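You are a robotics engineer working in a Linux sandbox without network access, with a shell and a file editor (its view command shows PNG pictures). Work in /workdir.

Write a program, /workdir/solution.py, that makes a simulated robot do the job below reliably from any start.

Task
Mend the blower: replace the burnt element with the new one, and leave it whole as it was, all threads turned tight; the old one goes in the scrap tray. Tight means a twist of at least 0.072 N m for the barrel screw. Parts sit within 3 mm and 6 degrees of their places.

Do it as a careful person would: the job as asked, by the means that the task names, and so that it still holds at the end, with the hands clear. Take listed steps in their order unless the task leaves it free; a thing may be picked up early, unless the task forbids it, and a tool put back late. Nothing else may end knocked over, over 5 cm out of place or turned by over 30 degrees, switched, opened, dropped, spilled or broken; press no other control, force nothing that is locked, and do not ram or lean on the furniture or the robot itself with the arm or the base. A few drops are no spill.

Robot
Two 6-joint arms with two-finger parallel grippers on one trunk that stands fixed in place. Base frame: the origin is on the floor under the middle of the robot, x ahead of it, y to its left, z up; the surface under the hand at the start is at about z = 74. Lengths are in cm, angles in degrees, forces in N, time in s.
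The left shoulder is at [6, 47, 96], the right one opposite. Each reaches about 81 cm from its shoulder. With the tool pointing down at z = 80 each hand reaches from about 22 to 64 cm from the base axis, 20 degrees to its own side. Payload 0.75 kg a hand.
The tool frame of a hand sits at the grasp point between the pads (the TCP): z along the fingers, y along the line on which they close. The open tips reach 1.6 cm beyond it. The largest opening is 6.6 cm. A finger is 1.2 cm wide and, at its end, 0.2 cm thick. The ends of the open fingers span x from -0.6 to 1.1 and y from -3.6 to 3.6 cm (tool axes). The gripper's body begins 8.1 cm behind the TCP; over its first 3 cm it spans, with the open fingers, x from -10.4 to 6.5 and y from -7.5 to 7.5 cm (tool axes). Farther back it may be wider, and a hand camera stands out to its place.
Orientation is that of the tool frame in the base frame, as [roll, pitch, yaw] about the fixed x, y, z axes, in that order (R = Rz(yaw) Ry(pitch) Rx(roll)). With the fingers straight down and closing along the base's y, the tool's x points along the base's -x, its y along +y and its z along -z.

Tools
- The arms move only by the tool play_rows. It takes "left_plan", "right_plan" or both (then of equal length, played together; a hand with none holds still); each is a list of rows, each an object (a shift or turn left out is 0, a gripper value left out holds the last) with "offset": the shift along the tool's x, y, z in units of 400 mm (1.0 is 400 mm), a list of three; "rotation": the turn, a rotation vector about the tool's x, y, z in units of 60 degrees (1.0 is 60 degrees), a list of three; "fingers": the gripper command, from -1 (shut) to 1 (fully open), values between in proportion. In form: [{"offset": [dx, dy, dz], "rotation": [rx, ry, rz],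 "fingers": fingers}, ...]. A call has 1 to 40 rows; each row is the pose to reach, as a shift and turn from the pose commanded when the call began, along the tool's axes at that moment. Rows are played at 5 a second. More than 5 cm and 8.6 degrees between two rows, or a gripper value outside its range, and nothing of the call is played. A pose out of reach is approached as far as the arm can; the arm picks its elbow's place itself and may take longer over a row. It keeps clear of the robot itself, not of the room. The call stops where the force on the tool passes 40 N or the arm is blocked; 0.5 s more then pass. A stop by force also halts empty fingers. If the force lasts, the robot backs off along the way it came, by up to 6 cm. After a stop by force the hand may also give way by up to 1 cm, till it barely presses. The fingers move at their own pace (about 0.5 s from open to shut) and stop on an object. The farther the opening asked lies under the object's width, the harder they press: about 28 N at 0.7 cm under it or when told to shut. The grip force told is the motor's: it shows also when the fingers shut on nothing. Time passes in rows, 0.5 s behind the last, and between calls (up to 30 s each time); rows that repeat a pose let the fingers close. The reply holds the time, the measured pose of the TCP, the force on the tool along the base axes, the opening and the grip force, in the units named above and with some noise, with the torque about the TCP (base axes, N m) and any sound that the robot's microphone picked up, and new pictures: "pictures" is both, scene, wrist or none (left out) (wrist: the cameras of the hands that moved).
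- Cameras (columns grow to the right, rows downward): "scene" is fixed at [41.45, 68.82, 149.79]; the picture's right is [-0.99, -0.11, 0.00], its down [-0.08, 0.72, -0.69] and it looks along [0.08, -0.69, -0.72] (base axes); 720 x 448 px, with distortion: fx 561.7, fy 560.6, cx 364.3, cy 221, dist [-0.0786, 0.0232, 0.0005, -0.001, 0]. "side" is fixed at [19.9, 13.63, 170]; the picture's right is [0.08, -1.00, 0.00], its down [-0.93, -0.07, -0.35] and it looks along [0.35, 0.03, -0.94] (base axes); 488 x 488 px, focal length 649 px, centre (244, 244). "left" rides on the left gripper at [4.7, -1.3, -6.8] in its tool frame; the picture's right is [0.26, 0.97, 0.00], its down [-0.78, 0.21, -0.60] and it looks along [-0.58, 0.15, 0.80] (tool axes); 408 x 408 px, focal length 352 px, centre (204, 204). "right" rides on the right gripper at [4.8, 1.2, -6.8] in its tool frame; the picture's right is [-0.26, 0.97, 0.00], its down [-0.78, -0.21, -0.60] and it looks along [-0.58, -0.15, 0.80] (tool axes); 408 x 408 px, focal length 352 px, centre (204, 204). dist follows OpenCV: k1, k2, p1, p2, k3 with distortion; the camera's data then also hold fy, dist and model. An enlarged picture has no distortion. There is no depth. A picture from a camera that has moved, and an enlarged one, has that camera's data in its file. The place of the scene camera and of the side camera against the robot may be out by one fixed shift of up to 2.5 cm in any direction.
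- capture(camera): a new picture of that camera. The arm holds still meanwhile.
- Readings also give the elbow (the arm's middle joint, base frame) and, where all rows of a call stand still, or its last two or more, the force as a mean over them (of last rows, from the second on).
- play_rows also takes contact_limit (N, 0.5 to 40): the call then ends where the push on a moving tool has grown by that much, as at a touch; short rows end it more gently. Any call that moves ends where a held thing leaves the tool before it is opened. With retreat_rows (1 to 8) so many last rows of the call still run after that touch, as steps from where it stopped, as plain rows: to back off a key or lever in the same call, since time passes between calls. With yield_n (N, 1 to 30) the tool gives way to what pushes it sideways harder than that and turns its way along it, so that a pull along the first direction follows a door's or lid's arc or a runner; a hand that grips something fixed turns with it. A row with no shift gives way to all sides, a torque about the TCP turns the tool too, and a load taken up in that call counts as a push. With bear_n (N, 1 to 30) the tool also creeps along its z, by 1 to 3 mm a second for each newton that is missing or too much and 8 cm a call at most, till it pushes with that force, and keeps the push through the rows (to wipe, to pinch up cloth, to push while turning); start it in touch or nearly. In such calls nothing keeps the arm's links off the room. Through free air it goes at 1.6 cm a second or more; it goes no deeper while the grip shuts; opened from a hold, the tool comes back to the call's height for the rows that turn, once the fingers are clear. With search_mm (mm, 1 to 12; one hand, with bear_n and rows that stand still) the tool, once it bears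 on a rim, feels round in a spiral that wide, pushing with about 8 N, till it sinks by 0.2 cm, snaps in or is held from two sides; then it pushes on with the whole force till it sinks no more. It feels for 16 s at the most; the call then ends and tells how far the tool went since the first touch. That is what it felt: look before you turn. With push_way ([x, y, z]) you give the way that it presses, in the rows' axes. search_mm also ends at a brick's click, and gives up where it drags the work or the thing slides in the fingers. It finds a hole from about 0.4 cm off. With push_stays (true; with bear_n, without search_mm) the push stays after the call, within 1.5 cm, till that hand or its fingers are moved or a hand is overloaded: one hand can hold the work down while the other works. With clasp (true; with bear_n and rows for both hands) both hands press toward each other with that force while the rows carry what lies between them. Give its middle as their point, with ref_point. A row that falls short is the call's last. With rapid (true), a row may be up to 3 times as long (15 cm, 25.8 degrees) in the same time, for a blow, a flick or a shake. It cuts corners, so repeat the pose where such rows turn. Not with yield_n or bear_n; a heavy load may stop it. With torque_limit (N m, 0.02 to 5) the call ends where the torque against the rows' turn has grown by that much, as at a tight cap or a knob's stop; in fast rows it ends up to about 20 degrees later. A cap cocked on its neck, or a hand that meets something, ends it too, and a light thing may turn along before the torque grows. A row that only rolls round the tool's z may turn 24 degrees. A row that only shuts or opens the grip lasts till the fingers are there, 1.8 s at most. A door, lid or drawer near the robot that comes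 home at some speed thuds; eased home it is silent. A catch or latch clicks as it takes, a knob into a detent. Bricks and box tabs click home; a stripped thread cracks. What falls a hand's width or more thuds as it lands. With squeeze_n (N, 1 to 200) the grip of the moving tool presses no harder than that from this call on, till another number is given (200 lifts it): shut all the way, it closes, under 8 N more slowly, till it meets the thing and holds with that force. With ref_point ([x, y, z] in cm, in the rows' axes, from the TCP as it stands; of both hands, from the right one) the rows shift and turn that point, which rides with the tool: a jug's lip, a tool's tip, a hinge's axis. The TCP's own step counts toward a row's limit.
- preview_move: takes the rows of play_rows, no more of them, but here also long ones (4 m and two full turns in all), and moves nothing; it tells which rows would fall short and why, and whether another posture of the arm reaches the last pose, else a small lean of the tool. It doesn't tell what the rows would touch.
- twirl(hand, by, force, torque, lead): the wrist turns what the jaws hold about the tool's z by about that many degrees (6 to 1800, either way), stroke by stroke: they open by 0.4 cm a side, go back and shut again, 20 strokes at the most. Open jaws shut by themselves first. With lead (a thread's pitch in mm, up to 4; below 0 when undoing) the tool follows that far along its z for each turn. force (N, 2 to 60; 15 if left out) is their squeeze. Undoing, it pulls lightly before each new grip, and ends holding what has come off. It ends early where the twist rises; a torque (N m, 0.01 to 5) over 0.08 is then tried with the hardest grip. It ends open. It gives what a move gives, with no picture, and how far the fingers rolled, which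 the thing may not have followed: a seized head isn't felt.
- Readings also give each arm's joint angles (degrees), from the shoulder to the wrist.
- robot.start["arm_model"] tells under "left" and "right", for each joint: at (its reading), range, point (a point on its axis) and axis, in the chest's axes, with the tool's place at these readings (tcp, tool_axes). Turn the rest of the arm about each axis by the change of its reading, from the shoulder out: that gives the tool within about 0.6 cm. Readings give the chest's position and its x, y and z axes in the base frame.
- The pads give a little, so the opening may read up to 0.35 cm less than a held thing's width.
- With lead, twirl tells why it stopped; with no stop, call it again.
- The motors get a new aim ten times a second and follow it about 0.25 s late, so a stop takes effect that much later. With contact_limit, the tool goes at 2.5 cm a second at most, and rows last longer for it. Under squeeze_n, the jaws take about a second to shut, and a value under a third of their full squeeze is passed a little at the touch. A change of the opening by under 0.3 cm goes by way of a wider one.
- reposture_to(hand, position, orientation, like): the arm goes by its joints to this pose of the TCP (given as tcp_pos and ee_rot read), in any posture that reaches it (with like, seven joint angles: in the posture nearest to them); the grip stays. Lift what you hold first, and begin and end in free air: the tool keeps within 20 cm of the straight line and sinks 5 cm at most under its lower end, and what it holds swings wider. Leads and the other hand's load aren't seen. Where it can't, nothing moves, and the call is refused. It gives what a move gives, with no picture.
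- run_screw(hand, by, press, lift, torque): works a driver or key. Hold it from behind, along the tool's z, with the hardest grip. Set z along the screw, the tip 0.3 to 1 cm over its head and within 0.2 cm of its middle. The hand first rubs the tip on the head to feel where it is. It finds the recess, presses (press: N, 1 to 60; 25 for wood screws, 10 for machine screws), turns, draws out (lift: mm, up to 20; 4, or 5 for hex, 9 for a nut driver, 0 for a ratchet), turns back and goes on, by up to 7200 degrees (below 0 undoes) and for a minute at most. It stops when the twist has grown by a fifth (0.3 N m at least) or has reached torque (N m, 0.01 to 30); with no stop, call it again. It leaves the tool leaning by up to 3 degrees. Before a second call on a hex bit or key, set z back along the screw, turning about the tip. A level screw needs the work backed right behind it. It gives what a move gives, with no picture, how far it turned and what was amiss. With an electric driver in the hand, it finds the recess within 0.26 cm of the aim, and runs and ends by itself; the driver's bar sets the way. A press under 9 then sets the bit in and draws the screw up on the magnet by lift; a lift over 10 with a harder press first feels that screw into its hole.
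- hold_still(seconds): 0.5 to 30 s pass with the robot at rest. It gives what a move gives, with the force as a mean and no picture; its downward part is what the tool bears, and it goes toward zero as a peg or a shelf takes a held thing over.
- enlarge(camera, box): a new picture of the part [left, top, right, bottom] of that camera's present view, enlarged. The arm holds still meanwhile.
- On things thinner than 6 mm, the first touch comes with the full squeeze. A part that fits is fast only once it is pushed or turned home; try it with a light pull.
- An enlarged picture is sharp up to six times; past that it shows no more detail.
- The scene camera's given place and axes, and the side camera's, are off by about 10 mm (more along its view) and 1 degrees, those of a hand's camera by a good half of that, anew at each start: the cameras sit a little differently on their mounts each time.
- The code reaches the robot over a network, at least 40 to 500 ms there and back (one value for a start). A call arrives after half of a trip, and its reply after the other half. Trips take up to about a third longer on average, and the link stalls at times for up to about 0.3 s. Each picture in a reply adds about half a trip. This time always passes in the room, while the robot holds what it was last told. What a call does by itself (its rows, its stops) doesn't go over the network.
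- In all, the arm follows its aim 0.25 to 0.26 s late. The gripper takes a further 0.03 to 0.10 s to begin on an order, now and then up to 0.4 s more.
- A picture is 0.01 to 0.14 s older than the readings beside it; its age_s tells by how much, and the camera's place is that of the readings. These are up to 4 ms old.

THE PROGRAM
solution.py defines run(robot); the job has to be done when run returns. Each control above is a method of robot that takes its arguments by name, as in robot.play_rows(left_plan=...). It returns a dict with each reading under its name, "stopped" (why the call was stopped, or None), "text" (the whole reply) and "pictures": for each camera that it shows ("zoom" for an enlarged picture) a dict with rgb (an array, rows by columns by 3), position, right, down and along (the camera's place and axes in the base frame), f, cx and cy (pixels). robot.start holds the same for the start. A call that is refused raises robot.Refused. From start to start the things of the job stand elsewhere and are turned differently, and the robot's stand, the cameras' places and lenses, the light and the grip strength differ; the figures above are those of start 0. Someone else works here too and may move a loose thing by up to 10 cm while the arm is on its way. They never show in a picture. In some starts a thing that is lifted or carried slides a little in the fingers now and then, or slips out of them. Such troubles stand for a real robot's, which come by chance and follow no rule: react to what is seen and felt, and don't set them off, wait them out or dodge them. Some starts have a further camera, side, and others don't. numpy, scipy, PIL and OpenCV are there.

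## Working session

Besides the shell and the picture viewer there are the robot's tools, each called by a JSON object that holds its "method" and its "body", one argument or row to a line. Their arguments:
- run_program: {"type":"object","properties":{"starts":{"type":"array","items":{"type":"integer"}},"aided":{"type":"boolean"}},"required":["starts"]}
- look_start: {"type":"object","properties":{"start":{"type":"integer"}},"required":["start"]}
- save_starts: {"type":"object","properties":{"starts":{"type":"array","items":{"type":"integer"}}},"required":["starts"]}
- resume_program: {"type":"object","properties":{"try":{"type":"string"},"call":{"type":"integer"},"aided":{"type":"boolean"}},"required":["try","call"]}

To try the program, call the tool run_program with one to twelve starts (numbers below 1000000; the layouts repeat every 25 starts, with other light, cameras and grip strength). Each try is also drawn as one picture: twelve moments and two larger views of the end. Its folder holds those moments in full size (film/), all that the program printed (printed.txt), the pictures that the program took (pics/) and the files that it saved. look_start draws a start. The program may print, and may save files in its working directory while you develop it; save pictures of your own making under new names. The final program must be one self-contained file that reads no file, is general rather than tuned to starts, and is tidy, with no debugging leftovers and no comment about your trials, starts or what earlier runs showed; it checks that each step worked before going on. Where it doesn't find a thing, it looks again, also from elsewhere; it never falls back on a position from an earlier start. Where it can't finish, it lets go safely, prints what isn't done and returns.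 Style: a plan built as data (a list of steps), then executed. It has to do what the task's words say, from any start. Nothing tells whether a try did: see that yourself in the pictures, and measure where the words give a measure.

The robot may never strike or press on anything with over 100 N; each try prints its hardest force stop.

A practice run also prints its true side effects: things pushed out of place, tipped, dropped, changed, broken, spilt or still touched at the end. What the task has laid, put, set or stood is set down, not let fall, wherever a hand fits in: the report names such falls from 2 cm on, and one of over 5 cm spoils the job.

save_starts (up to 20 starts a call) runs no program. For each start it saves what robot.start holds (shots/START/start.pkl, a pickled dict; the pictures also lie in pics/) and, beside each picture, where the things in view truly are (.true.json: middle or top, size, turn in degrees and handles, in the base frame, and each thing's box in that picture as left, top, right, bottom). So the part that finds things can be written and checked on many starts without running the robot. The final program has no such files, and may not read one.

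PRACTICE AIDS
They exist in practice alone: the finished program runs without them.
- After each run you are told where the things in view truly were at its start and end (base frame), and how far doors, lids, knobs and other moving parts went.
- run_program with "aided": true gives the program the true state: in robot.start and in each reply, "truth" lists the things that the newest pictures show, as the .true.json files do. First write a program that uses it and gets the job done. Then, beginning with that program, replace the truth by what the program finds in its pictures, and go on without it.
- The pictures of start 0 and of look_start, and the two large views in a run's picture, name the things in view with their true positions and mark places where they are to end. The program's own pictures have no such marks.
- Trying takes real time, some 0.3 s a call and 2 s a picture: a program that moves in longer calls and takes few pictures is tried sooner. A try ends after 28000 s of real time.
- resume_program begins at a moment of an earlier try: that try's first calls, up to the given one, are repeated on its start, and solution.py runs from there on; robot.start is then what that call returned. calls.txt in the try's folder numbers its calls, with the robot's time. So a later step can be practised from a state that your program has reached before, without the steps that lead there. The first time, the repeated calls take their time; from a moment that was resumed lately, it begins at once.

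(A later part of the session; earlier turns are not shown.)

View /workdir/pics/a.png

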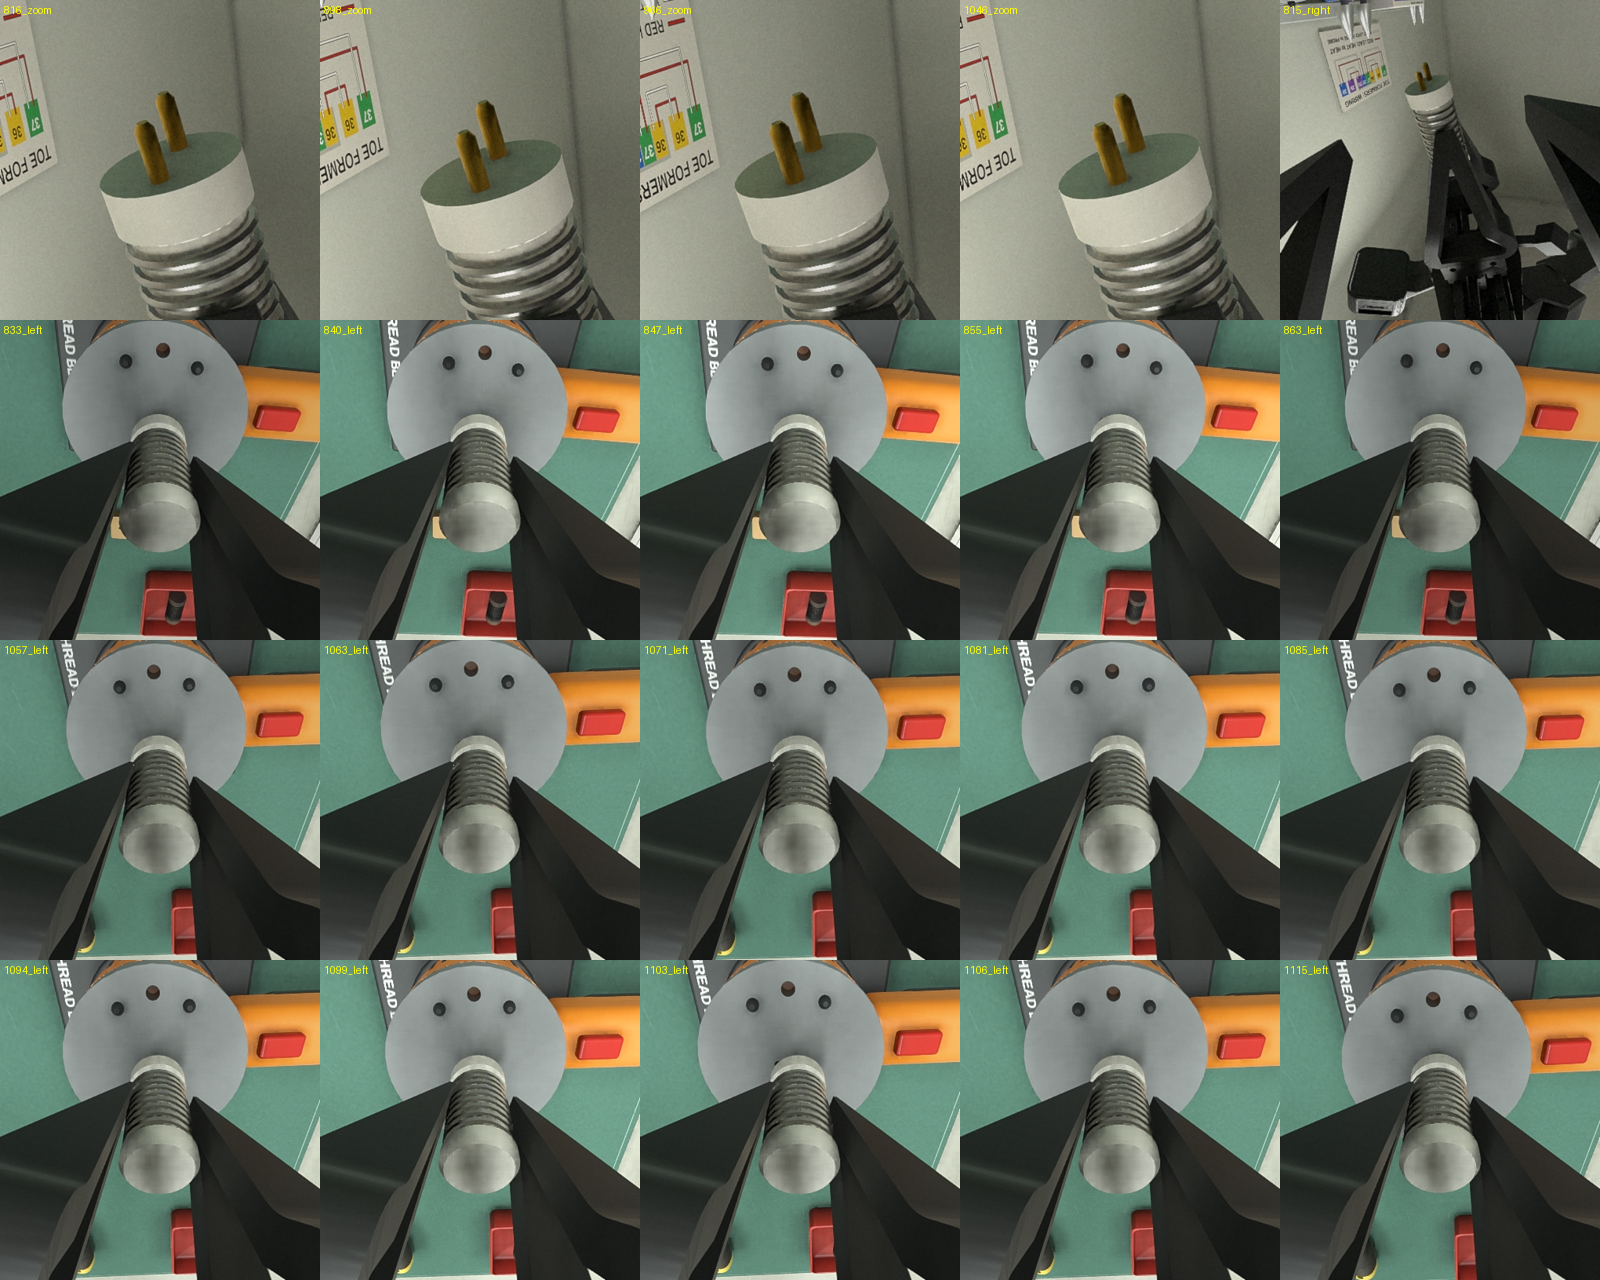

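```bash
cd /workdir; cat dev/src/f_world.py; sed -n 1,132p dev/src/d_models.py
```

```text
# ---------------------------------------------------------------- what is known

WELL_SEEN = 0.55


def play_about(pivot, effect):
    """Restates shifts and turns about a pivot (the columns) as shifts and turns about the origin."""
    return np.vstack([effect[:3] + np.radians(np.cross(pivot, effect[3:].T)).T, effect[3:]])


class Thing:
    """A rigid thing. Its pose is held in the frame of its parent: a thing, an arm, or the base (None)."""

    def __init__(self, name, model, slot):
        self.name, self.model, self.slot = name, model, slot
        self.parent = self.p = self.R = None


class World:
    """One Kalman filter over the errors of both arms and the poses of all things."""

    ARM_SPREAD = np.r_[1, 2, 2.5, 2.3, 2.5, 2, 0, 0.007, 0.008, 0.018, 0.012, 0,
                       0.4, 0.4, 0.8, [0.45] * 3, [0.08] * 3, [0.15] * 3]
    JITTER = np.diag(vec(0.008, 0.008, 0.02, 0.03, 0.03, 0.03) ** 2)

    def __init__(self, link):
        self.link = link
        self.left, self.right = self.arms = Arm(link, "left"), Arm(link, "right")
        self.slots = {arm: slice(k * ARM_ERRORS, (k + 1) * ARM_ERRORS) for k, arm in enumerate(self.arms)}
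        self.things = {name: Thing(name, model, slice(2 * ARM_ERRORS + 6 * k, 2 * ARM_ERRORS + 6 * k + 6))
                       for k, (name, model) in enumerate(MODELS.items())}
        self.spread = np.diag(np.r_[self.ARM_SPREAD, self.ARM_SPREAD, np.zeros(6 * len(MODELS))] ** 2)
        self.joints = {arm: arm.q for arm in self.arms}
        self.retries = 0
        self.mounts = {}
        for arm in self.arms:
            p, R = arm.pose()
            at, axes = self.camera_as_read(link.robot.start["pictures"][arm.side])
            self.mounts[arm] = R.T @ (at - p), R.T @ axes

    def __getitem__(self, name):
        return self.things[name]

    def riders(self, parent):
        return [thing for thing in self.things.values() if thing.parent is parent]

    @staticmethod
    def camera_as_read(picture):
        return vec(*picture["position"]), orthonormal(np.c_[picture["right"], picture["down"], picture["along"]])

    def put(self, thing, parent, p, R, spread, pivot=ORIGIN):
        """Starts afresh on a thing: its pose in its parent's frame, and how unsure that is."""
        thing.parent, thing.p, thing.R = parent, np.array(p, float), R
        self.spread[thing.slot, :] = self.spread[:, thing.slot] = 0
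        self.loosen(thing, spread, pivot)

    def loosen(self, thing, spread, pivot=ORIGIN, axes=UPRIGHT):
        """Allows that a thing has shifted, and turned about a point of its own (in its parent's axes)."""
        effect = play_about(thing.R @ pivot, np.kron(np.eye(2), axes) * spread)
        self.spread[thing.slot, thing.slot] += effect @ effect.T

    def doubt(self, arm, part, factor):
        """Allows that what was learnt of an arm is off, by a multiple of what is usual."""
        index = np.arange(len(self.spread))[self.slots[arm]][part]
        self.spread[index, index] += (factor * self.ARM_SPREAD[part]) ** 2

    def enough(self, share=WELL_SEEN):
        """The share of its edges that a thing has to show; a little less each time that a step is tried again."""
        return share - 0.025 * self.retries

    def relative(self, item, base):
        """The present pose of a thing or a hand in the frame of another."""
        self.catch_up()
        (p, R), (at, axes) = self.pose(item), self.pose(base)
        return axes.T @ (p - at), axes.T @ R

    def place_of(self, item, point=ORIGIN):
        p, R = self.relative(item, None)
        return p + R @ point

    def catch_up(self, arm=None, q=None):
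        """Takes in the arms' readings. What was learnt of one posture fades as an arm leaves it."""
        for each in self.arms:
            joints = q if each is arm else each.q
            kept = np.exp(-norm((joints - self.joints[each]) * [1, 1, 1, 0.5, 0.5, 0.03]) / 40)
            local = np.arange(self.slots[each].start, self.slots[each].stop)[LOCAL]
            each.errors[LOCAL] *= kept
            self.spread[local, :] *= kept
            self.spread[:, local] *= kept
            self.spread[local, local] += (1 - kept ** 2) * self.ARM_SPREAD[LOCAL] ** 2
            self.joints[each] = joints

    def pose(self, item, change=None):
        """The pose of a thing or a hand in the base frame, if the state were changed so."""
        change = np.zeros(len(self.spread)) if change is None else change
        if item is None:
            return np.zeros(3), np.eye(3)
        if isinstance(item, Arm):
            return item.pose_at(self.joints[item], item.errors + change[self.slots[item]])
        at, axes = self.pose(item.parent, change)
        own = change[item.slot]
        return at + axes @ (item.p + own[:3]), axes @ turn(own[3:]) @ item.R

    def camera(self, arm, change=None):
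        change = np.zeros(len(self.spread)) if change is None else change
        p, R = self.pose(arm, change)
        error = (arm.errors + change[self.slots[arm]])[MOUNT]
        at, axes = self.mounts[arm]
        return p + R @ (at + axes @ error[:3]), R @ axes @ turn(error[3:])

    def seen_from(self, viewer, item, change=None):
        """The pose of a thing or a hand before an arm's camera, or on another thing."""
        p, R = self.pose(item, change)
        eye, axes = (self.camera if isinstance(viewer, Arm) else self.pose)(viewer, change)
        return axes.T @ (p - eye), axes.T @ R

    def sensitivity(self, viewer, item, change=0):
        """That pose, how it changes with the state, and how unsure it is."""
        change = change + np.zeros(len(self.spread))
        p, R = self.seen_from(viewer, item, change)
        owners, A = set(), np.zeros((6, len(change)))
        for link in (viewer, item):
            while link is not None:
                owners.add(link)
                link = getattr(link, "parent", None)
        for owner in owners:
            slot = self.slots[owner] if isinstance(owner, Arm) else owner.slot
            for k in range(slot.start, slot.stop):
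                probe = change.copy()
                probe[k] += 1e-3
                at, axes = self.seen_from(viewer, item, probe)
                skew = axes @ R.T
                A[:, k] = np.r_[at - p, np.degrees([skew[2, 1], skew[0, 2], skew[1, 0]])] / 1e-3
        return p, R, A, A @ self.spread @ A.T + self.JITTER

    def screen(self, arm, view, but):
        """The faces of all else that may hide something from this camera."""
        def faces(item, model):
            p, R = self.seen_from(arm, item)
            quads = model.quads[model.solid & model.facing(-R.T @ p)] @ R.T + p
            pixels = view.project(quads)
            return quads[np.all((pixels.max(axis=1) > -25) & (pixels.min(axis=1) < view.size + 25), axis=1)
                         & (quads[..., 2].max(axis=1) > 0.5)
                         | (quads[..., 2].min(axis=1) < 0.5) & (quads[..., 2].max(axis=1) > 0.5)]

        things = [faces(each, each.model) for each in self.things.values() if each.p is not None and each is not but]
        hands = [faces(hand, hand_model(hand.gap)) for hand in self.arms if hand is not but]
        return Screen(np.concatenate([NO_SCREEN.things, *things]), np.concatenate(hands))

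    def accept(self, arm, picture):
        """Makes a hand camera's picture the present one."""
        at, axes = self.camera_as_read(picture)
        R = axes @ self.mounts[arm][1].T
        self.catch_up(arm, arm.chain.polish(at - R @ self.mounts[arm][0], R, arm.q, damping=1e-3))
        return View(picture)

    def snap(self, arm, around=None, width=None):
        """A new picture; with a point and a width in cm, an enlarged one of that part."""
        if around is None:
            return self.accept(arm, self.link.call("capture", camera=arm.side)["pictures"][arm.side])
        self.catch_up()
        whole = View(self.link.robot.start["pictures"][arm.side])
        eye, axes = self.camera(arm)
        point = axes.T @ (around - eye)
        half = np.clip(whole.f * width / 2 / max(point[2], 1), 35, whole.size.min() / 2)
        middle = np.clip(whole.project(point), half, whole.size - half)
        box = np.r_[middle - half, middle + half].round().astype(int).tolist()
        return self.accept(arm, self.link.call("enlarge", camera=arm.side, box=box)["pictures"]["zoom"])

    def learn(self, viewer, item, place, axes, information):
        """Takes in a new estimate of a pose, and the information that has gone into it."""
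        change = np.zeros(len(self.spread))
        for _ in range(2):
            p, R, A, spread = self.sensitivity(viewer, item, change)
            gain = np.linalg.solve(spread, A @ self.spread).T
            step = np.r_[place - p, rotvec(axes @ R.T)]
            change = gain @ (step + A @ change)
            if norm(step) < 1:
                break
        self.spread -= gain @ (spread - np.linalg.inv(np.linalg.inv(spread) + information)) @ gain.T
        self.spread = (self.spread + self.spread.T) / 2
        for arm in self.arms:
            arm.errors += change[self.slots[arm]]
        for thing in self.things.values():
            if thing.p is not None:
                thing.p, thing.R = thing.p + change[thing.slot][:3], turn(change[thing.slot][3:]) @ thing.R

    def touch(self, thing, base, place, within):
        """Learns that a thing's origin is at this place on another, within so much along each axis."""
        p, R, _, spread = self.sensitivity(base, thing)
        information = np.diag(np.r_[1 / np.square(within), ORIGIN])
        step = np.linalg.solve(np.linalg.inv(spread) + information, information @ np.r_[place - p, ORIGIN])
        self.learn(base, thing, p + step[:3], turn(step[3:]) @ R, information)

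    def match(self, arm, view, item):
        """Fits a thing, or a hand's fingers, in a picture: the share of its edges found, and what that tells."""
        model = hand_model(item.gap) if isinstance(item, Arm) else item.model
        p, R, _, spread = self.sensitivity(arm, item)
        step, narrowed, found, _ = view.fit(model, p, R, spread, self.screen(arm, view, item))
        lesson = p + step[:3], turn(step[3:]) @ R, np.linalg.inv(narrowed) - np.linalg.inv(spread)
        return found if step @ np.linalg.solve(spread, step) < 45 else 0, lesson

    def observe(self, arm, view, item):
        """Learns from a picture of an item if enough of it is found; returns the share of its edges found."""
        found, lesson = self.match(arm, view, item)
        if found > 0.4:
            self.learn(arm, item, *lesson)
        return found

    def make_out(self, arm, view, thing, plays, pivot, needed, guesses=((0, 0, 0),)):
        """Learns from a picture of a thing that may have moved about a point of its own; returns whether it shows.

        It tries each of the plays, with each guess of a slide, a roll, and a swing about its parent's y.
        """
        before, best, state = (thing.p, thing.R, self.spread), self.enough(needed) - 0.08, None
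        for (slide, roll, sway), play in itertools.product(guesses, plays):
            R = turn(Y * sway) @ thing.R @ turn(Z * roll)
            thing.p, thing.R, self.spread = thing.p + thing.R @ pivot + R @ (slide * Z - pivot), R, self.spread.copy()
            self.loosen(thing, play, pivot)
            found, lesson = self.match(arm, view, thing)
            if found > best + 0.08:
                best, state, chosen = found, (thing.p, thing.R, self.spread), lesson
            thing.p, thing.R, self.spread = before
            if best > 0.78:
                break
        if state:
            thing.p, thing.R, self.spread = state
            self.learn(arm, thing, *chosen)
        return state is not None

    def find(self, arm, view, thing, rests, places, needed, depth=0.25):
        """Searches a picture for a thing that rests on the mat, at one of these places in its parent's frame.

        The rests list the ways it may rest: the height of its middle, and its axes.
        """
        base, base_axes = self.seen_from(arm, thing.parent)
        model, screen = thing.model, self.screen(arm, view, thing)
        scores = np.array([view.scan(model, base + (places + height * Z - R @ model.middle) @ base_axes.T,
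                                     base_axes @ R) for height, R in rests])
        spread = vec(0.5 + depth / 2, 0.5 + depth / 2, depth, 1 + 2 * depth, 1 + 2 * depth, 6)
        best, pose = 2.1 * self.enough(needed), None
        for _ in range(6):
            way, place = np.unravel_index(scores.argmax(), scores.shape)
            height, R = rests[way]
            p = places[place] + height * Z - R @ model.middle
            at, axes = base + base_axes @ p, base_axes @ R
            effect = np.kron(np.eye(2), base_axes) @ play_about(R @ model.middle, np.diag(spread))
            step, _, found, _ = view.fit(model, at, axes, effect @ effect.T, screen)
            merit = found + view.likeness(model, at + step[:3], turn(step[3:]) @ axes, screen)
            if merit > best:
                best, pose = merit, (p + base_axes.T @ step[:3] * (1, 1, 0), turn(base_axes.T @ step[3:] * Z) @ R)
            alike = [norm(rotvec(R.T @ other)) < 50 for _, other in rests]
            scores[np.ix_(alike, np.linalg.norm(places - places[place], axis=1) < 2.5)] = 0
        if pose:
            self.put(thing, thing.parent, *pose, spread * (1, 1, 0.2, 0.4, 0.4, 1), model.middle)
        return pose is not None

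    def pin_scores(self, arm, view, thing, flips):
        """How well an element's pins show for each way of turning it about its middle."""
        p, R = self.seen_from(arm, thing)
        model, screen, scores = thing.model, self.screen(arm, view, thing), []
        for flip in flips:
            at, axes = p + R @ (model.middle - flip @ model.middle), R @ flip
            body = model.quads[model.facing(-axes.T @ at) & (model.quads[..., 2].min(axis=1) >= 0)] @ axes.T + at
            _, _, found, count = view.fit(PINS, at, axes, np.diag(vec(0.04, 0.04, 0.04, 1, 1, 1) ** 2),
                                          Screen(np.concatenate([screen.things, body]), screen.hands))
            scores.append(found * count / (count + 30))
        return np.array(scores)


# ---------------------------------------------------------------- the kit

# The kit's own frame has x along the blower's handle. Each part of the stack has its origin at
# the middle of its foot, the blower at the middle of the plate on which the stack stands.
PLATE_HEIGHT = 9.5
SCREW_HOLES = vec(0, 3.1, 0), vec(0, -3.1, 0)
BAR_TOP = vec(-11.55, 17.05, 0.6)
BLOCKS = (6.53, -16.05), (-1.5, -16.05)
TRAY_FLOOR = 0.4
TABLE_HEIGHT = 74.9
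MAT_EDGE = 15.45
FINGERTIP = 1.6
BEYOND_MAT = np.array([(21 + 0.6 * z, y, z) for y in range(-44, 45, 2) for z in range(0, 22, 2)], float)


def board_model():
    parts = [loft(oblong(33.9, 83.8), [(1, 0, GREEN), (0, 0)], NONE, (-1.5, 0), solid=False),
             loft(oblong(1.77, 6.8, 0.4), [(0, 0), (1, 0), (1, 0.6), (0, 0.6)], WARM, BAR_TOP[:2])]
    parts += [spot(0.225, BAR_TOP[:2] + (0, y), 0.6) for y in (-2.2, 2.2)]
    for x, y in BLOCKS:
        parts.append(loft(oblong(3.2, 3.2, 0.4), [(0, 0), (1, 0), (1, 0.97), (0, 0.97)], WARM, (x, y)))
        parts += [spot(0.18, (x + hole, y), 0.97) for hole in (-0.6, 0.6)]
    return Model(*parts)


def blower_model():
    handle = loft(oblong(4.07, 3.39, 1.07), [(1, 4.2), (1, 12.88), (0.87, 13.64), (0.62, 13.97), (0, 13.97)], WARM)
    parts = [loft(oblong(12.95, 13.95, 0.34), [(0, -9.5), (1, -9.5), (1, -8.48), (0, -8.48)], NOT_GREEN),
             lathe([(4.5, -8.48), (4.5, -6.85), (3.84, -6.85)], NONE),
             lathe([(3.84, -6.85, WARM), (4.1, -5.52), (4.1, -1.19, COOL)], WARM),
             lathe([(4.1, -1.19), (4.1, 0), (0, 0)], ANY),
             placed(handle, turn([0, 90, 0]), vec(0, 0, -4.15)),
             loft(oblong(1.98, 1.05, 0.15), [(0, -1.94), (1, -1.94), (1, -1.54), (0, -1.54)], NOT_GREEN, (6.33, 0))]
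    for side in (-1, 1):
        parts += [spot(0.255, (0, 3.1 * side), 0), spot(0.17, (0.6 * side, 0), 0)]
        parts += [lathe([(0, 0), (0.245, 0), (0.245, 0.18), (0.12, 0.33), (0, 0.33)], DARK, (1.4 * side, y))
                  for y in (-2.6, 2.6)]
    return Model(*parts)


def pins():
    return [lathe([(0, -0.9), (0.07, -0.87), (0.11, -0.78), (0.11, 0)], WARM, (x, 0)) for x in (-0.6, 0.6)]


def element_model(tone, coil_tone, coil_radius, step_tone=NONE):
    return Model(lathe([(0, 0), (1.14, 0, step_tone), (1.155, 0.03), (1.155, 0.83, step_tone), (coil_radius, 0.84)],
                       [ANY, ANY, tone, tone, tone]),
                 lathe([(coil_radius, 0.83), (coil_radius, 4.59)], coil_tone),
                 lathe([(coil_radius, 4.58), (1.145, 4.59), (1.145, 5.04), (0.99, 5.2), (0, 5.2)], tone), *pins())


def element_sketch(tone, coil_tone, coil_radius):
    """An element, as long as it is not known at which end its pins are."""
    return Model(lathe([(0, 0), (1.07, 0), (1.15, 0.08), (1.15, 0.62)], tone),
                 lathe([(coil_radius, 0.62), (coil_radius, 4.58)], coil_tone),
                 lathe([(1.15, 4.58), (1.15, 5.12), (1.07, 5.2), (0, 5.2)], tone))


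def diffuser():
    return [lathe([(1.4, 5.77), (1.4, 6.64), (1.27, 6.8), (0, 6.8)], ANY), spot(0.14, (0, 0), 6.8)]


def sleeve_model():
    """The sleeve with the diffuser that sits on it."""
    return Model(lathe([(0, 0), (1.38, 0), (1.38, 5.77, COOL)], WARM), *diffuser())


def barrel_model():
    half = np.vstack([[1.96 * heading(angle)[:2] for angle in range(-56, 57, 8)],
                      [(1.09, 3.16), (0.61, 3.635), (-0.61, 3.635), (-1.09, 3.16)]])
    flange = np.vstack([half, -half])
    return Model(lathe([(1.65, 0.35), (1.65, 7.3)], NONE), lathe([(1.44, 7.5), (1.44, 0)], NONE),
                 lathe([(1.65, 7.3), (1.65, 7.42), (1.57, 7.5), (1.44, 7.5, DARK)], ANY),
                 loft(flange, [(1, 0), (1, 0.38)], NONE), loft(flange, [(1, 0.38, PALE), (0.45, 0.38)], NONE),
                 *[lathe([(0.45, 0.39), (0.45, 0.8), (0, 0.8)], NONE, hole[:2]) for hole in SCREW_HOLES])


def guard_model():
    return Model(lathe([(3.75, 0), (4.1, 0), (4.1, 1.17), (2.2, 2.7), (2.155, 5.63), (1.985, 5.8), (1.69, 5.8),
                        (1.73, 2.65), (3.75, 1), (3.75, 0)], [DARK] * 6 + [NONE] * 4))


def nozzle_model():
    return Model(lathe([(0, 0), (1.4, 0), (1.4, 0.58), (1.647, 0.58), (1.647, 1.97), (0.74, 3.4), (0.75, 4.39),
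                        (0.637, 4.4, DARK), (0, 4.4)], ANY))


def driver_model():
    """It stands on its tip. The shaft mirrors what is round it, so its outline is not used."""
    outline = np.sign(circle(32)) * np.abs(circle(32)) ** 0.77 * (0.953, 1)
    fins = [loft(circle(4) * size, [(0, 0), (0.3, 0.03), (0.82, 0.22), (1, 0.45), (1, 1.56)], DARK)
            for size in ((0.3, 0.065), (0.065, 0.3))]
    return Model(*fins, lathe([(0, 1.56), (0.295, 1.56), (0.295, 10.29)], NONE),
                 loft(outline, [(0, 10.29), (0.94, 10.29), (1.19, 10.5), (1.295, 10.8), (1.29, 11.3), (1.195, 12.1),
                                (1.235, 12.69, COOL)], [ANY] * 3 + [WARM] * 4),
                 loft(outline, [(1.235, 12.69), (1.38, 13.5), (1.56, 14.7), (1.585, 16.2), (1.6, 18.77, WARM)], ANY),
                 loft(outline, [(1.6, 18.77), (1.595, 19.7), (1.275, 20.1), (0.95, 20.32), (0.7, 20.4), (0, 20.4)],
                      WARM))


def tray_model():
    """Its walls alone."""
    outer, inner = oblong(12, 9, 0.72), oblong(11.5, 8.5, 0.5)
    rings = [np.c_[outline, np.full(len(outline), z)]
             for outline, z in ((0.94 * outer, 0), (outer, 2.8), (inner, 2.8), (0.94 * inner, TRAY_FLOOR))]
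    return Model(skin(rings[:3], NOT_GREEN, {0: NOT_GREEN}), skin(rings[2:], NONE))


def hand_model(gap):
    """The two fingers and the gripper's body, in the tool's frame."""
    knuckle = vec([2.6, 0.6, -8.1], [2.6, 4.4, -8.1], [-3.75, 4.4, -8.1], [-3.75, 0.6, -8.1])
    middle = vec([1.397, 0.394, -2], [1.397, 1.78, -2], [-1.589, 1.78, -2], [-1.589, 0.354, -2])
    tip = vec([0.686, 0, 1.6], [0.686, 0.163, 1.6], [-0.309, 0.163, 1.6], [-0.309, 0, 1.6])
    rail, bracket, camera = (6.4, 15, 0, -11.8, -8.1), (7.6, 5.6, -6.8, -15.5, -10), (3.8, 5.4, 4.8, -10, -5.6)
    parts = [loft(oblong(length, width), [(0, back), (1, back), (1, front), (0, front)], NONE, (x, 0))
             for length, width, x, back, front in (rail, bracket, camera)]
    parts.append(lathe([(0, -23), (4, -23), (4, -11.8)], NONE))
    for side in (1, -1):
        rings = ((np.array([knuckle, middle, tip, [tip.mean(axis=0)] * 4]) + Y * gap / 2) * (1, side, 1))[:, ::side]
        parts += [skin(rings[:2], NONE), skin(rings[1:], DARK)]
    return Model(*parts)


MODELS = {"board": board_model(), "blower": blower_model(),
          "burnt element": element_model(DARK, DARK, 1.08), "new element": element_model(PALE, RAGGED, 1.04, PALE),
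          "sleeve": sleeve_model(), "barrel": barrel_model(), "guard": guard_model(), "nozzle": nozzle_model(),
          "driver": driver_model(), "tray": tray_model()}
PINS, DIFFUSER = Model(*pins()), Model(lathe([(0, 5.76), (1.4, 5.76), (1.4, 5.77)], ANY), *diffuser())
SKETCHES = {"burnt element": element_sketch(DARK, DARK, 1.08), "new element": element_sketch(PALE, RAGGED, 1.04)}
```

```bash
cd /workdir; cat dev/src/e_vision.py dev/src/c_shapes.py dev/src/g_room.py; cat dev/S.py; cat runs/085_start224/pics/816_zoom.json
```

```text
# ---------------------------------------------------------------- pictures

# The faces that may hide something. A dark edge does not show before a hand, either.
Screen = collections.namedtuple("Screen", "things hands")
NO_SCREEN = Screen(np.zeros((0, 4, 3)), np.zeros((0, 4, 3)))


class View:
    """One picture, and the fitting of a model's edges to it. Poses are in the camera's frame."""

    def __init__(self, picture):
        self.rgb = picture["rgb"].astype(np.float32)
        self.f = picture["f"]
        self.centre = vec(picture["cx"], picture["cy"]) - 0.5
        self.size = vec(*self.rgb.shape[1::-1])
        self.random = np.random.default_rng(0)
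        self.slope_maps = {}

    def project(self, points):
        return self.centre + self.f * points[..., :2] / np.maximum(points[..., 2:], 0.5)

    def ray(self, pixels):
        flat = (np.asarray(pixels, float) - self.centre) / self.f
        return unit(np.concatenate([flat, np.ones(flat.shape[:-1] + (1,))], axis=-1))

    def within(self, pixels, border=0):
        return np.all((pixels > border) & (pixels < self.size - 1 - border), axis=-1)

    def colours(self, pixels):
        flat = pixels.reshape(len(pixels), -1, 2).astype(np.float32)
        found = cv2.remap(self.rgb, flat, None, cv2.INTER_LINEAR, borderMode=cv2.BORDER_REPLICATE)
        return found.reshape(pixels.shape[:-1] + (3,))

    def patch(self, p, R, half):
        """The brightness on a square round the origin of a frame's xy plane, as if seen from straight above."""
        x, y = np.meshgrid(*[np.arange(-half, half + 0.01, 0.04)] * 2)
        return self.colours(self.project(np.dstack([x, y, 0 * x]) @ R.T + p)).mean(axis=2)

    def trace(self, model, p, R, screen, border=3, most=500):
        """Points along the model's visible edges: in its own frame, with their normals and tones."""
        eye = -R.T @ p
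        ends, outward, tone = model.edges(eye)
        seen = ends @ R.T + p
        span = np.linalg.norm(seen[:, 1] - seen[:, 0], axis=1)
        pieces = np.ceil(span / 0.5).astype(int)
        edge = np.repeat(np.arange(len(ends)), pieces)
        rank = np.arange(len(edge)) - np.repeat(np.cumsum(pieces) - pieces, pieces)
        shares = (rank[:, None] + [0, 1]) / pieces[edge, None]
        parts = ends[edge, :1] + shares[..., None] * (ends[edge, 1:] - ends[edge, :1])
        seen = parts @ R.T + p
        pixels = self.project(seen)
        way = pixels[:, 1] - pixels[:, 0]
        length = np.linalg.norm(way, axis=1) * (seen[..., 2].min(axis=1) > 3.5)
        length *= self.within(pixels[:, 0], -20) | self.within(pixels[:, 1], -20)
        run = np.r_[0, np.cumsum(length)]
        stations = np.arange(1, run[-1], max(2.5, run[-1] / most))
        part = np.searchsorted(run, stations) - 1
        share = ((stations - run[part]) / length[part])[:, None]
        local = parts[part, 0] * (1 - share) + parts[part, 1] * share
        points = local @ R.T + p
        normals = unit(way[part, ::-1] * [1, -1])
        out = self.project(points + 0.01 * unit(outward[edge[part]]) @ R.T) - self.project(points)
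        normals *= np.where(np.sum(normals * out, axis=1) < 0, -1, 1)[:, None]
        front = model.solid & model.facing(eye)
        own = model.quads[front] @ R.T + p
        keep = self.within(self.project(points), border) & ~hidden(points, own)
        aside = np.c_[normals, np.zeros(len(points))] * points[:, 2:] * 3.5 / self.f
        for side in (-1, 1):
            keep[keep] = ~hidden((points + side * aside)[keep], np.concatenate(screen), 0.25)
        tones = tone[edge[part]]
        dim = keep & np.isin(tones, (ANY, DARK, NOT_GREEN))
        keep[dim] = ~(hidden(50 * (points + aside / 2)[dim], np.concatenate([screen.hands, own[model.dark[front]]]))
                      | hidden(50 * (points - aside)[dim], screen.hands))
        return local[keep], normals[keep], tones[keep]

    def shifts(self, points, pivot):
        """How the points' pixels move with a shift of the model and a turn about the pivot."""
        x, y, z = points.T
        lens = self.f / z[:, None, None] * np.stack([np.c_[z / z, 0 * z, -x / z], np.c_[0 * z, z / z, -y / z]], 1)
        return np.concatenate([lens, np.radians(np.cross((points - pivot)[:, None], lens))], axis=2)

    def slopes(self, blur):
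        if blur not in self.slope_maps:
            soft = cv2.GaussianBlur(self.rgb, (0, 0), blur) @ TONES.T
            self.slope_maps[blur] = np.stack(np.gradient(soft, axis=(1, 0)), axis=-1) * blur / 7
        return self.slope_maps[blur]

    def agreement(self, pixels, normals, tones, blur):
        """How well each of many placings of the same edge points lies on edges of the picture."""
        column, row = np.moveaxis(np.clip(pixels + 0.5, 0, self.size - 1).astype(int), -1, 0)
        slope = self.slopes(blur)[row, column, tones]
        across = -np.sum(slope * normals, axis=-1)
        askew = np.abs(slope[..., 0] * normals[..., 1] - slope[..., 1] * normals[..., 0])
        strength = np.maximum(np.where(tones == ANY, 0.7 * np.abs(across), across) - 0.6 * askew, 0)
        return np.mean(strength / (1 + strength) * self.within(pixels), axis=-1)

    def search(self, model, p, R, spread, screen):
        """The shift and turn, among those that the spread allows, at which the model agrees best."""
        local, normals, tones = self.trace(model, p, R, screen, border=-20, most=220)
        if len(local) < 15:
            return np.zeros(6)
        points = local @ R.T + p
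        root = np.linalg.cholesky(spread)
        J = self.shifts(points, p) @ root
        _, reach, modes = np.linalg.svd(J.reshape(-1, 6) / np.sqrt(len(points)), full_matrices=False)
        if reach[0] < 1:
            return np.zeros(6)
        J = (J @ modes.T).reshape(-1, 6).astype(np.float32)
        pixels = self.project(points).astype(np.float32)
        count = int(np.clip(60 * np.prod(np.maximum(reach / 2.5, 1)), 400, 6000))
        trials = 1.3 * self.random.standard_normal((count, 6))
        for blur in (3, 3, 2, 2, 1, 1) if reach[0] > 4 else (2, 1, 1):
            placed = pixels + (trials.astype(np.float32) @ J.T).reshape(len(trials), -1, 2)
            score = self.agreement(placed, normals, tones, blur) - 0.002 * np.sum(trials ** 2, axis=1)
            best = trials[np.argsort(-score)[:30]]
            steps = np.minimum(0.9 * blur / np.maximum(reach, 1e-6), 0.5)
            trials = np.vstack([best, np.repeat(best, 20, axis=0) + steps * self.random.standard_normal((600, 6))])
        return root @ modes.T @ best[0]

    def scan(self, model, places, R):
        """How well the model agrees with the picture at each of these places, turned as given."""
        seen = self.within(self.project(places), 8) & (places[:, 2] > 3)
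        scores = np.zeros(len(places))
        if not seen.any():
            return scores
        cells = (self.project(places) // 110) @ (1, 100)
        for cell in np.unique(cells[seen]):
            group = seen & (cells == cell)
            local, normals, tones = self.trace(model, places[group].mean(axis=0), R, NO_SCREEN, -500, 110)
            if len(local) >= 15:
                pixels = self.project((places[group, None] + local @ R.T).astype(np.float32))
                scores[group] = self.agreement(pixels, normals, tones, 3)
        return scores

    def likeness(self, model, p, R, screen):
        """How well a model that is mostly in view agrees with the picture."""
        local, normals, tones = self.trace(model, p, R, screen)
        if len(local) < 15 + 0.55 * len(self.trace(model, p, R, NO_SCREEN, -500)[0]):
            return 0
        return self.agreement(self.project(local @ R.T + p), normals, tones, 2)

    def nearest_edges(self, pixels, normals, tones, reach):
        """How far along its normal each point's edge lies, and how strong it is."""
        steps = np.arange(-reach - 2, reach + 2.01, 0.5)
        line = pixels[:, None] + steps[:, None] * normals[:, None]
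        tangents = normals[:, None, ::-1] * [1, -1]
        profile = sum(self.colours(line + k * tangents) for k in (-1, 0, 1)) / 3
        kernel = vec(1, 2.6, 3, 1.9, 0, -1.9, -3, -2.6, -1) / 19.7
        fall = np.lib.stride_tricks.sliding_window_view(profile, 9, axis=1) @ kernel
        steps = steps[4:-4]
        strength = np.where((tones == ANY)[:, None], np.linalg.norm(fall, axis=2),
                            np.einsum("nkc,nc->nk", fall, TONES[tones]))
        strength = np.where((tones == PALE)[:, None], np.maximum(strength, -0.5 * strength), strength)
        before, peak, after = strength[:, :-2], strength[:, 1:-1], strength[:, 2:]
        merit = np.sqrt(np.clip(peak, 0, 40)) * np.exp(-(steps[1:-1] / reach) ** 2)
        merit *= (peak >= before) & (peak > after)
        best = np.arange(len(pixels)), merit.argmax(axis=1)
        bend = np.minimum(before[best] - 2 * peak[best] + after[best], -1e-6)
        return steps[1:-1][best[1]] + 0.25 * (before[best] - after[best]) / bend, peak[best] * (merit[best] > 0)

    def fit(self, model, p, R, spread, screen):
        """Fits a model that is expected at this pose, give or take the spread (a covariance).

        Returns its shift and turn, their covariance, the share of its edges found, and their number.
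        """
        change, prior = self.search(model, p, R, spread, screen), np.linalg.inv(spread)
        for reach, retrace in ((5, True), (4, False), (3, True), (2.5, False), (2, False)):
            at, axes = p + change[:3], turn(change[3:]) @ R
            if retrace:
                traced = self.trace(model, at, axes, screen)
                local, normals, tones = (part[traced[2] != RAGGED] for part in traced)
                if len(local) < 15:
                    return np.zeros(6), spread, 0.0, 0
            points = local @ axes.T + at
            noise = np.hypot(0.45, 0.012 * self.f / points[:, 2])
            miss, strength = self.nearest_edges(self.project(points), normals, tones, reach + np.median(noise))
            J = np.einsum("ni,nij->nj", normals, self.shifts(points, at))
            miss, start = np.where(strength > 0, miss, 99), change
            for _ in range(4):
                left = (miss - J @ (change - start)) / noise
                trust = np.clip((strength - 1.5) / 6, 0, 1) / (1 + (left / (0.6 * reach)) ** 2) ** 2
                weight = trust / noise ** 2 * min(0.35, 60 / len(points))
                information = prior + (J.T * weight) @ J
                change = np.linalg.solve(information, (J.T * weight) @ (miss + J @ start))
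        found = (np.abs(left) < 2) & (strength > 3)
        return change, np.linalg.inv(information), float(found.mean()), len(points)


# ---------------------------------------------------------------- shapes

# What sets a surface off from its surroundings: a mix of red, green and blue that is higher on it.
# A ragged outline is pale, and serves to find a thing but not to measure its place.
ANY, PALE, RAGGED, DARK, WARM, COOL, GREEN, NOT_GREEN, NONE = range(9)
TONES = np.array([[0.58] * 3] * 3 + [[-0.58] * 3, [1, 0, -1], [-1, 0, 1], [-1, 1, 0], [1, -1, 0]], np.float32)


def circle(corners=48):
    angles = np.linspace(0, 2 * np.pi, corners, endpoint=False)
    return np.c_[np.cos(angles), np.sin(angles)]


def oblong(length, width, corner=0.01):
    """The outline of a rectangle with rounded corners."""
    angles = np.radians([[quarter + part for part in (0, 30, 60, 90)] for quarter in (0, 90, 180, 270)])
    centres = vec([1, 1], [-1, 1], [-1, -1], [1, -1]) * (vec(length, width) / 2 - corner)
    return (centres[:, None] + corner * np.dstack([np.cos(angles), np.sin(angles)])).reshape(-1, 2)


def skin(rings, tone, marks=(), solid=True):
    """The faces and edges of a surface through a stack of rings, listed from its foot to its top.

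    The tone is that of its outline: one for all, or one for each ring. Marks name the rings that also
    show where they are not on the outline, each with the tone of what follows it.
    A solid surface hides what lies behind it.
    """
    rings, marks = np.asarray(rings, float), dict(marks)
    count, corners = rings.shape[:2]
    tones = np.repeat(np.broadcast_to(tone, count), corners)
    beside = np.roll(rings, -1, axis=1)
    quads = np.stack([rings[:-1], beside[:-1], beside[1:], rings[1:]], axis=2).reshape(-1, 4, 3)
    face = np.arange(len(quads)).reshape(count - 1, corners)
    below, above = np.vstack([face[:1], face]), np.vstack([face, face[-1:]])
    onward = np.gradient((rings + beside) / 2, axis=0)
    return {"quads": quads, "solid": np.full(len(quads), solid), "dark": tones[:len(quads)] == DARK,
            "ends": np.vstack([np.stack([rings, beside], 2).reshape(-1, 2, 3), quads[:, [0, 3]]]),
            "faces": np.vstack([np.c_[below.ravel(), above.ravel()],
                                np.c_[np.roll(face, 1, axis=1).ravel(), face.ravel()]]),
            "onward": np.vstack([onward.reshape(-1, 3), np.zeros((len(quads), 3))]),
            "mark": np.r_[np.repeat([marks.get(k, NONE) for k in range(count)], corners),
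                          np.full(len(quads), NONE)],
            "tone": np.r_[tones, tones[:len(quads)]]}


def loft(outline, profile, tone, at=(0, 0), solid=True):
    """A surface made of one outline at several sizes: the profile lists (scale, z) or (scale, z, mark)."""
    rings = [np.c_[outline * level[0] + at, np.full(len(outline), level[1])] for level in profile]
    return skin(rings, tone, {k: level[2] for k, level in enumerate(profile) if len(level) > 2}, solid)


def lathe(profile, tone, at=(0, 0), solid=True):
    return loft(circle(48 if max(level[0] for level in profile) > 0.6 else 16), profile, tone, at, solid)


def spot(radius, at, z):
    """A dark hole in a level face."""
    return lathe([(radius, z, DARK), (0, z)], NONE, at, solid=False)


def placed(part, R, at):
    return {**part, "quads": part["quads"] @ R.T + at, "ends": part["ends"] @ R.T + at, "onward": part["onward"] @ R.T}


class Model:
    """The surfaces of one rigid thing."""

    def __init__(self, *skins):
        first = np.cumsum([0] + [len(part["quads"]) for part in skins])
        self.faces = np.vstack([part["faces"] + shift for part, shift in zip(skins, first)])
        self.quads, self.solid, self.dark, self.ends, self.onward, self.mark, self.tone = (
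            np.concatenate([part[key] for part in skins])
            for key in ("quads", "solid", "dark", "ends", "onward", "mark", "tone"))
        self.normals = unit(np.cross(self.quads[:, 2] - self.quads[:, 0], self.quads[:, 3] - self.quads[:, 1]))
        self.top = self.quads[..., 2].max()
        self.middle = Z * self.top / 2

    def cloud(self):
        """Points all over the surface; closer together on small faces and near the origin."""
        points = []
        for a, b, c, d in self.quads[self.solid]:
            spacing = np.clip(0.1 * min(map(norm, (a, b, c, d, c - a))), 0.3, 1)
            u = np.linspace(0, 1, int(max(norm(b - a), norm(c - d)) / spacing) + 2)[:, None, None]
            v = np.linspace(0, 1, int(max(norm(d - a), norm(c - b)) / spacing) + 2)[:, None]
            points.append(((a + u * (b - a)) * (1 - v) + (d + u * (c - d)) * v).reshape(-1, 3))
        points = np.vstack(points)
        return points[np.unique(np.round(points / 0.3), axis=0, return_index=True)[1]]

    def facing(self, eye):
        return np.sum(self.normals * (eye - self.quads[:, 0]), axis=1) > 0

    def edges(self, eye):
        """The edges that show from this point: their ends, the way out across them and their tone."""
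        front = self.facing(eye)[self.faces]
        outline = front[:, 0] != front[:, 1]
        tone = np.where(outline, self.tone, np.where(front[:, 0], self.mark, NONE))
        outward = np.where(outline[:, None], self.normals[self.faces].sum(axis=1), -self.onward)
        shown = (tone != NONE) & (np.linalg.norm(self.ends[:, 1] - self.ends[:, 0], axis=1) > 1e-3)
        return self.ends[shown], outward[shown], tone[shown]


def hidden(points, quads, margin=0.12):
    """Which points, seen from the origin, lie behind one of these faces (which face the origin)."""
    if not len(quads) or not len(points):
        return np.zeros(len(points), bool)
    rays = unit(points).astype(np.float32)
    sides = np.cross(quads, np.roll(quads, -1, axis=1)).astype(np.float32)
    inside = np.ones((len(rays), len(quads)), bool)
    for k in range(4):
        inside &= rays @ sides[:, k].T <= 0
    ray, face = np.nonzero(inside)
    normals = np.cross(quads[face, 2] - quads[face, 0], quads[face, 3] - quads[face, 1])
    slope = np.minimum(np.sum(normals * rays[ray], axis=1), -1e-9)
    depth = np.sum(normals * quads[face, 0], axis=1) / slope
    behind = (depth > 0) & (depth < np.linalg.norm(points[ray], axis=1) - margin)
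    return np.bincount(ray[behind], minlength=len(points)) > 0


# ---------------------------------------------------------------- keeping clear

class Room:
    """The free space round one hand and what it holds, as it is now."""

    # How far a way rises at its start, falls at its end, and keeps back toward the shoulder.
    DETOURS = [(0, 0, 0), (5, 0, 0), (0, 5, 0), (5, 5, 0), (12, 0, 0), (0, 12, 0), (12, 12, 0), (3, 3, 10),
               (22, 5, 0), (5, 22, 0), (12, 12, 12), (22, 22, 0), (22, 22, 12)]

    def __init__(self, world, arm, gap=None, but=()):
        world.catch_up()
        self.arm = arm
        self.own, others = [hand_model(arm.gap if gap is None else gap).cloud], [np.full((1, 3), 999.0)]
        for thing in world.things.values():
            if thing.p is None or thing in but:
                continue
            p, R = (thing.p, thing.R) if thing.parent is arm else world.pose(thing)
            (self.own if thing.parent is arm else others).append(thing.model.cloud @ R.T + p)
        for hand in world.arms:
            if hand is not arm and hand not in but:
                p, R = world.pose(hand)
                others.append(hand_model(hand.gap).cloud @ R.T + p)
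        self.floor = TABLE_HEIGHT
        if world["board"].p is not None:
            p, R = world.pose(world["board"])
            self.floor = p[2]
            others.append(BEYOND_MAT @ R.T + p)
        self.own, self.others = np.vstack(self.own), cKDTree(np.vstack(others))

    def clearance(self, p, R, most=3.0):
        """The least distance to another thing, with the tool at this pose."""
        return min(self.others.query(self.own @ R.T + p, distance_upper_bound=most)[0].min(), most)

    def height(self, p, R):
        return (self.own @ R[2]).min() + p[2] - self.floor

    def leeway(self, p, R, needed, most=0.5):
        """The room on the way in to this pose, along the fingers; what is far from their tips has to keep farther off.

        It stops reckoning once that is less than needed.
        """
        for back in (0, 1, 2.5, 5, 8, 11):
            scale = 1 + 0.15 * np.minimum(back + FINGERTIP - self.own[:, 2], 14)
            gaps = self.others.query((self.own - back * Z) @ R.T + p, distance_upper_bound=most * scale.max())[0]
            most = min(most, (gaps / scale).min())
            if most < needed:
                break
        return most

    def is_free(self, stops, margin):
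        """Whether the way through these joint angles is free; its ends may be as tight as they are."""
        ends = [self.arm.pose_at(q) for q in (stops[0], stops[-1])]
        room = [min(self.clearance(*end), self.height(*end)) for end in ends]
        for a, b in zip(stops, stops[1:]):
            count = int(np.abs((b - a) * (1, 1, 1, 0.4, 0.5, 0.25)).max() / 2) + 2
            for share in np.linspace(0, 1, count):
                p, R = self.arm.pose_at(a + (b - a) * share)
                needed = min([margin] + [0.85 * free + 0.15 * norm(p - end[0]) for free, end in zip(room, ends)])
                if min(self.clearance(p, R, margin), self.height(p, R)) < needed:
                    return False
        return True

    def aloft(self, q, lift, back):
        """Joint angles for the same axes, higher up and nearer to the shoulder."""
        p, R = self.arm.pose_at(q)
        inward = unit((self.arm.chain.shoulder - p) * (1, 1, 0))
        for extra in range(0, 30, 2):
            raised = self.arm.joints_for(p + lift * Z + (back + extra) * inward, R, q)
            if raised is not None:
                return raised
        return q

    def route(self, goal):
        """Joint angles through which the hand gets to the goal without touching anything."""
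        here = self.arm.q
        p, R = self.arm.pose_at(here)
        drawn_back = [self.arm.joints_for(at, self.arm.leaned(at, R, ORIGIN), here)
                      for at in (p - 3 * R[:, 2], p - 8 * R[:, 2])]
        starts = [[here]] + [[here, q] for q in drawn_back if q is not None]
        for margin, start, (rise, fall, back) in itertools.product((2.5, 1.2, 0.7), starts, self.DETOURS):
            stops = start + [self.aloft(q, lift, back) for q, lift in ((start[-1], rise), (goal, fall)) if lift]
            if self.is_free(stops + [goal], margin):
                return stops[1:] + [goal]
        raise Trouble(f"there is no free way for the {self.arm.side} hand")
import glob,pickle,sys,time
for _f in sorted(glob.glob('/workdir/dev/src/[a-y]_*.py')): exec(compile(open(_f).read(),_f,'exec'))
np.set_printoptions(precision=2,suppress=True,linewidth=200)
START=pickle.load(open('/workdir/shots/0/start.pkl','rb'))
def slim(r): return {k:v for k,v in r.items() if k not in('pictures','text')}
def arms(robot):
    if 'arm_model' not in robot.start: robot.start['arm_model']=START['arm_model']
    k=Link(robot); return k,Arm(k,'left'),Arm(k,'right')
def truth(k,name):
    return [t for t in k.readings.get('truth',[]) if name in t['name'] and 'centre' in t]
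def brief(k,name): print('     ',[(t['name'][:9],t['centre'],t['yaw'],t['tilt']) for t in truth(k,name)])
def extra(k):
    L=[l for l in k.readings['text'].split('\n') if not l.startswith(('time:','left_','right_','chest','left joints','right joints'))]
    if L: print('   TEXT',L)
def show(A,tag=''):
    print(tag,'t',A.link.readings['time'],A.read('tcp_pos'),A.read('ee_rot'),'F',A.read('wrist_force'),'M',A.read('moment'),'gap',A.gap,A.link.readings['stopped'] or '')
def Rm(e): return Rotation.from_euler('xyz',e,degrees=True).as_matrix()
def spin(A,tip,ax,ang,P=None,step=8.,dz=0):
    p0,R0=A.pose(); P=p0+R0@tip if P is None else P; a=R0@ax; n=int(max(1,np.ceil(abs(ang)/step))); Q=[]; q=A.q
    for i in range(1,n+1):
        R=turn(a*ang*i/n)@R0; q=A.reach(P+a*dz*i/n-R@tip,R,q); Q.append(q)
    return Q
def cal0(L):
    L.errors[OFFSETS]=[0.3,0.45,-2.2,0,-2.1,0.4]
    G=turn([1.5,1.5,0])@downward(180); tip=vec(0,.05,12.85); S=vec(45.13,27.69,85.3)+[.09,.08,0]
    q=L.chain.solve(S-G@tip,G); p,R=L.pose_at(q); L.errors[18:21]=vec(45.5,27.1,85.2)-p-R@tip
    return L.errors[18:21],R[:,2]
def tr(k,*names):
    out=[]
    for n in names:
        for t in truth(k,n): out.append('%s %s y%s t%s'%(t['name'].split()[-1][:4],t['centre'],t['yaw'],t['tilt']))
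    print('    ','; '.join(out),(k.readings['stopped'] or '')[:60],[l for l in k.readings['text'].split('\n') if 'heard' in l] or '')
{"position": [20.84, -0.04, 86.66], "right": [-0.948, 0.2972, 0.1137], "down": [-0.0626, -0.5246, 0.849], "along": [0.312, 0.7979, 0.5159], "f": 1122.5, "cx": 270.9, "cy": 516.4, "age_s": 0.049}
```

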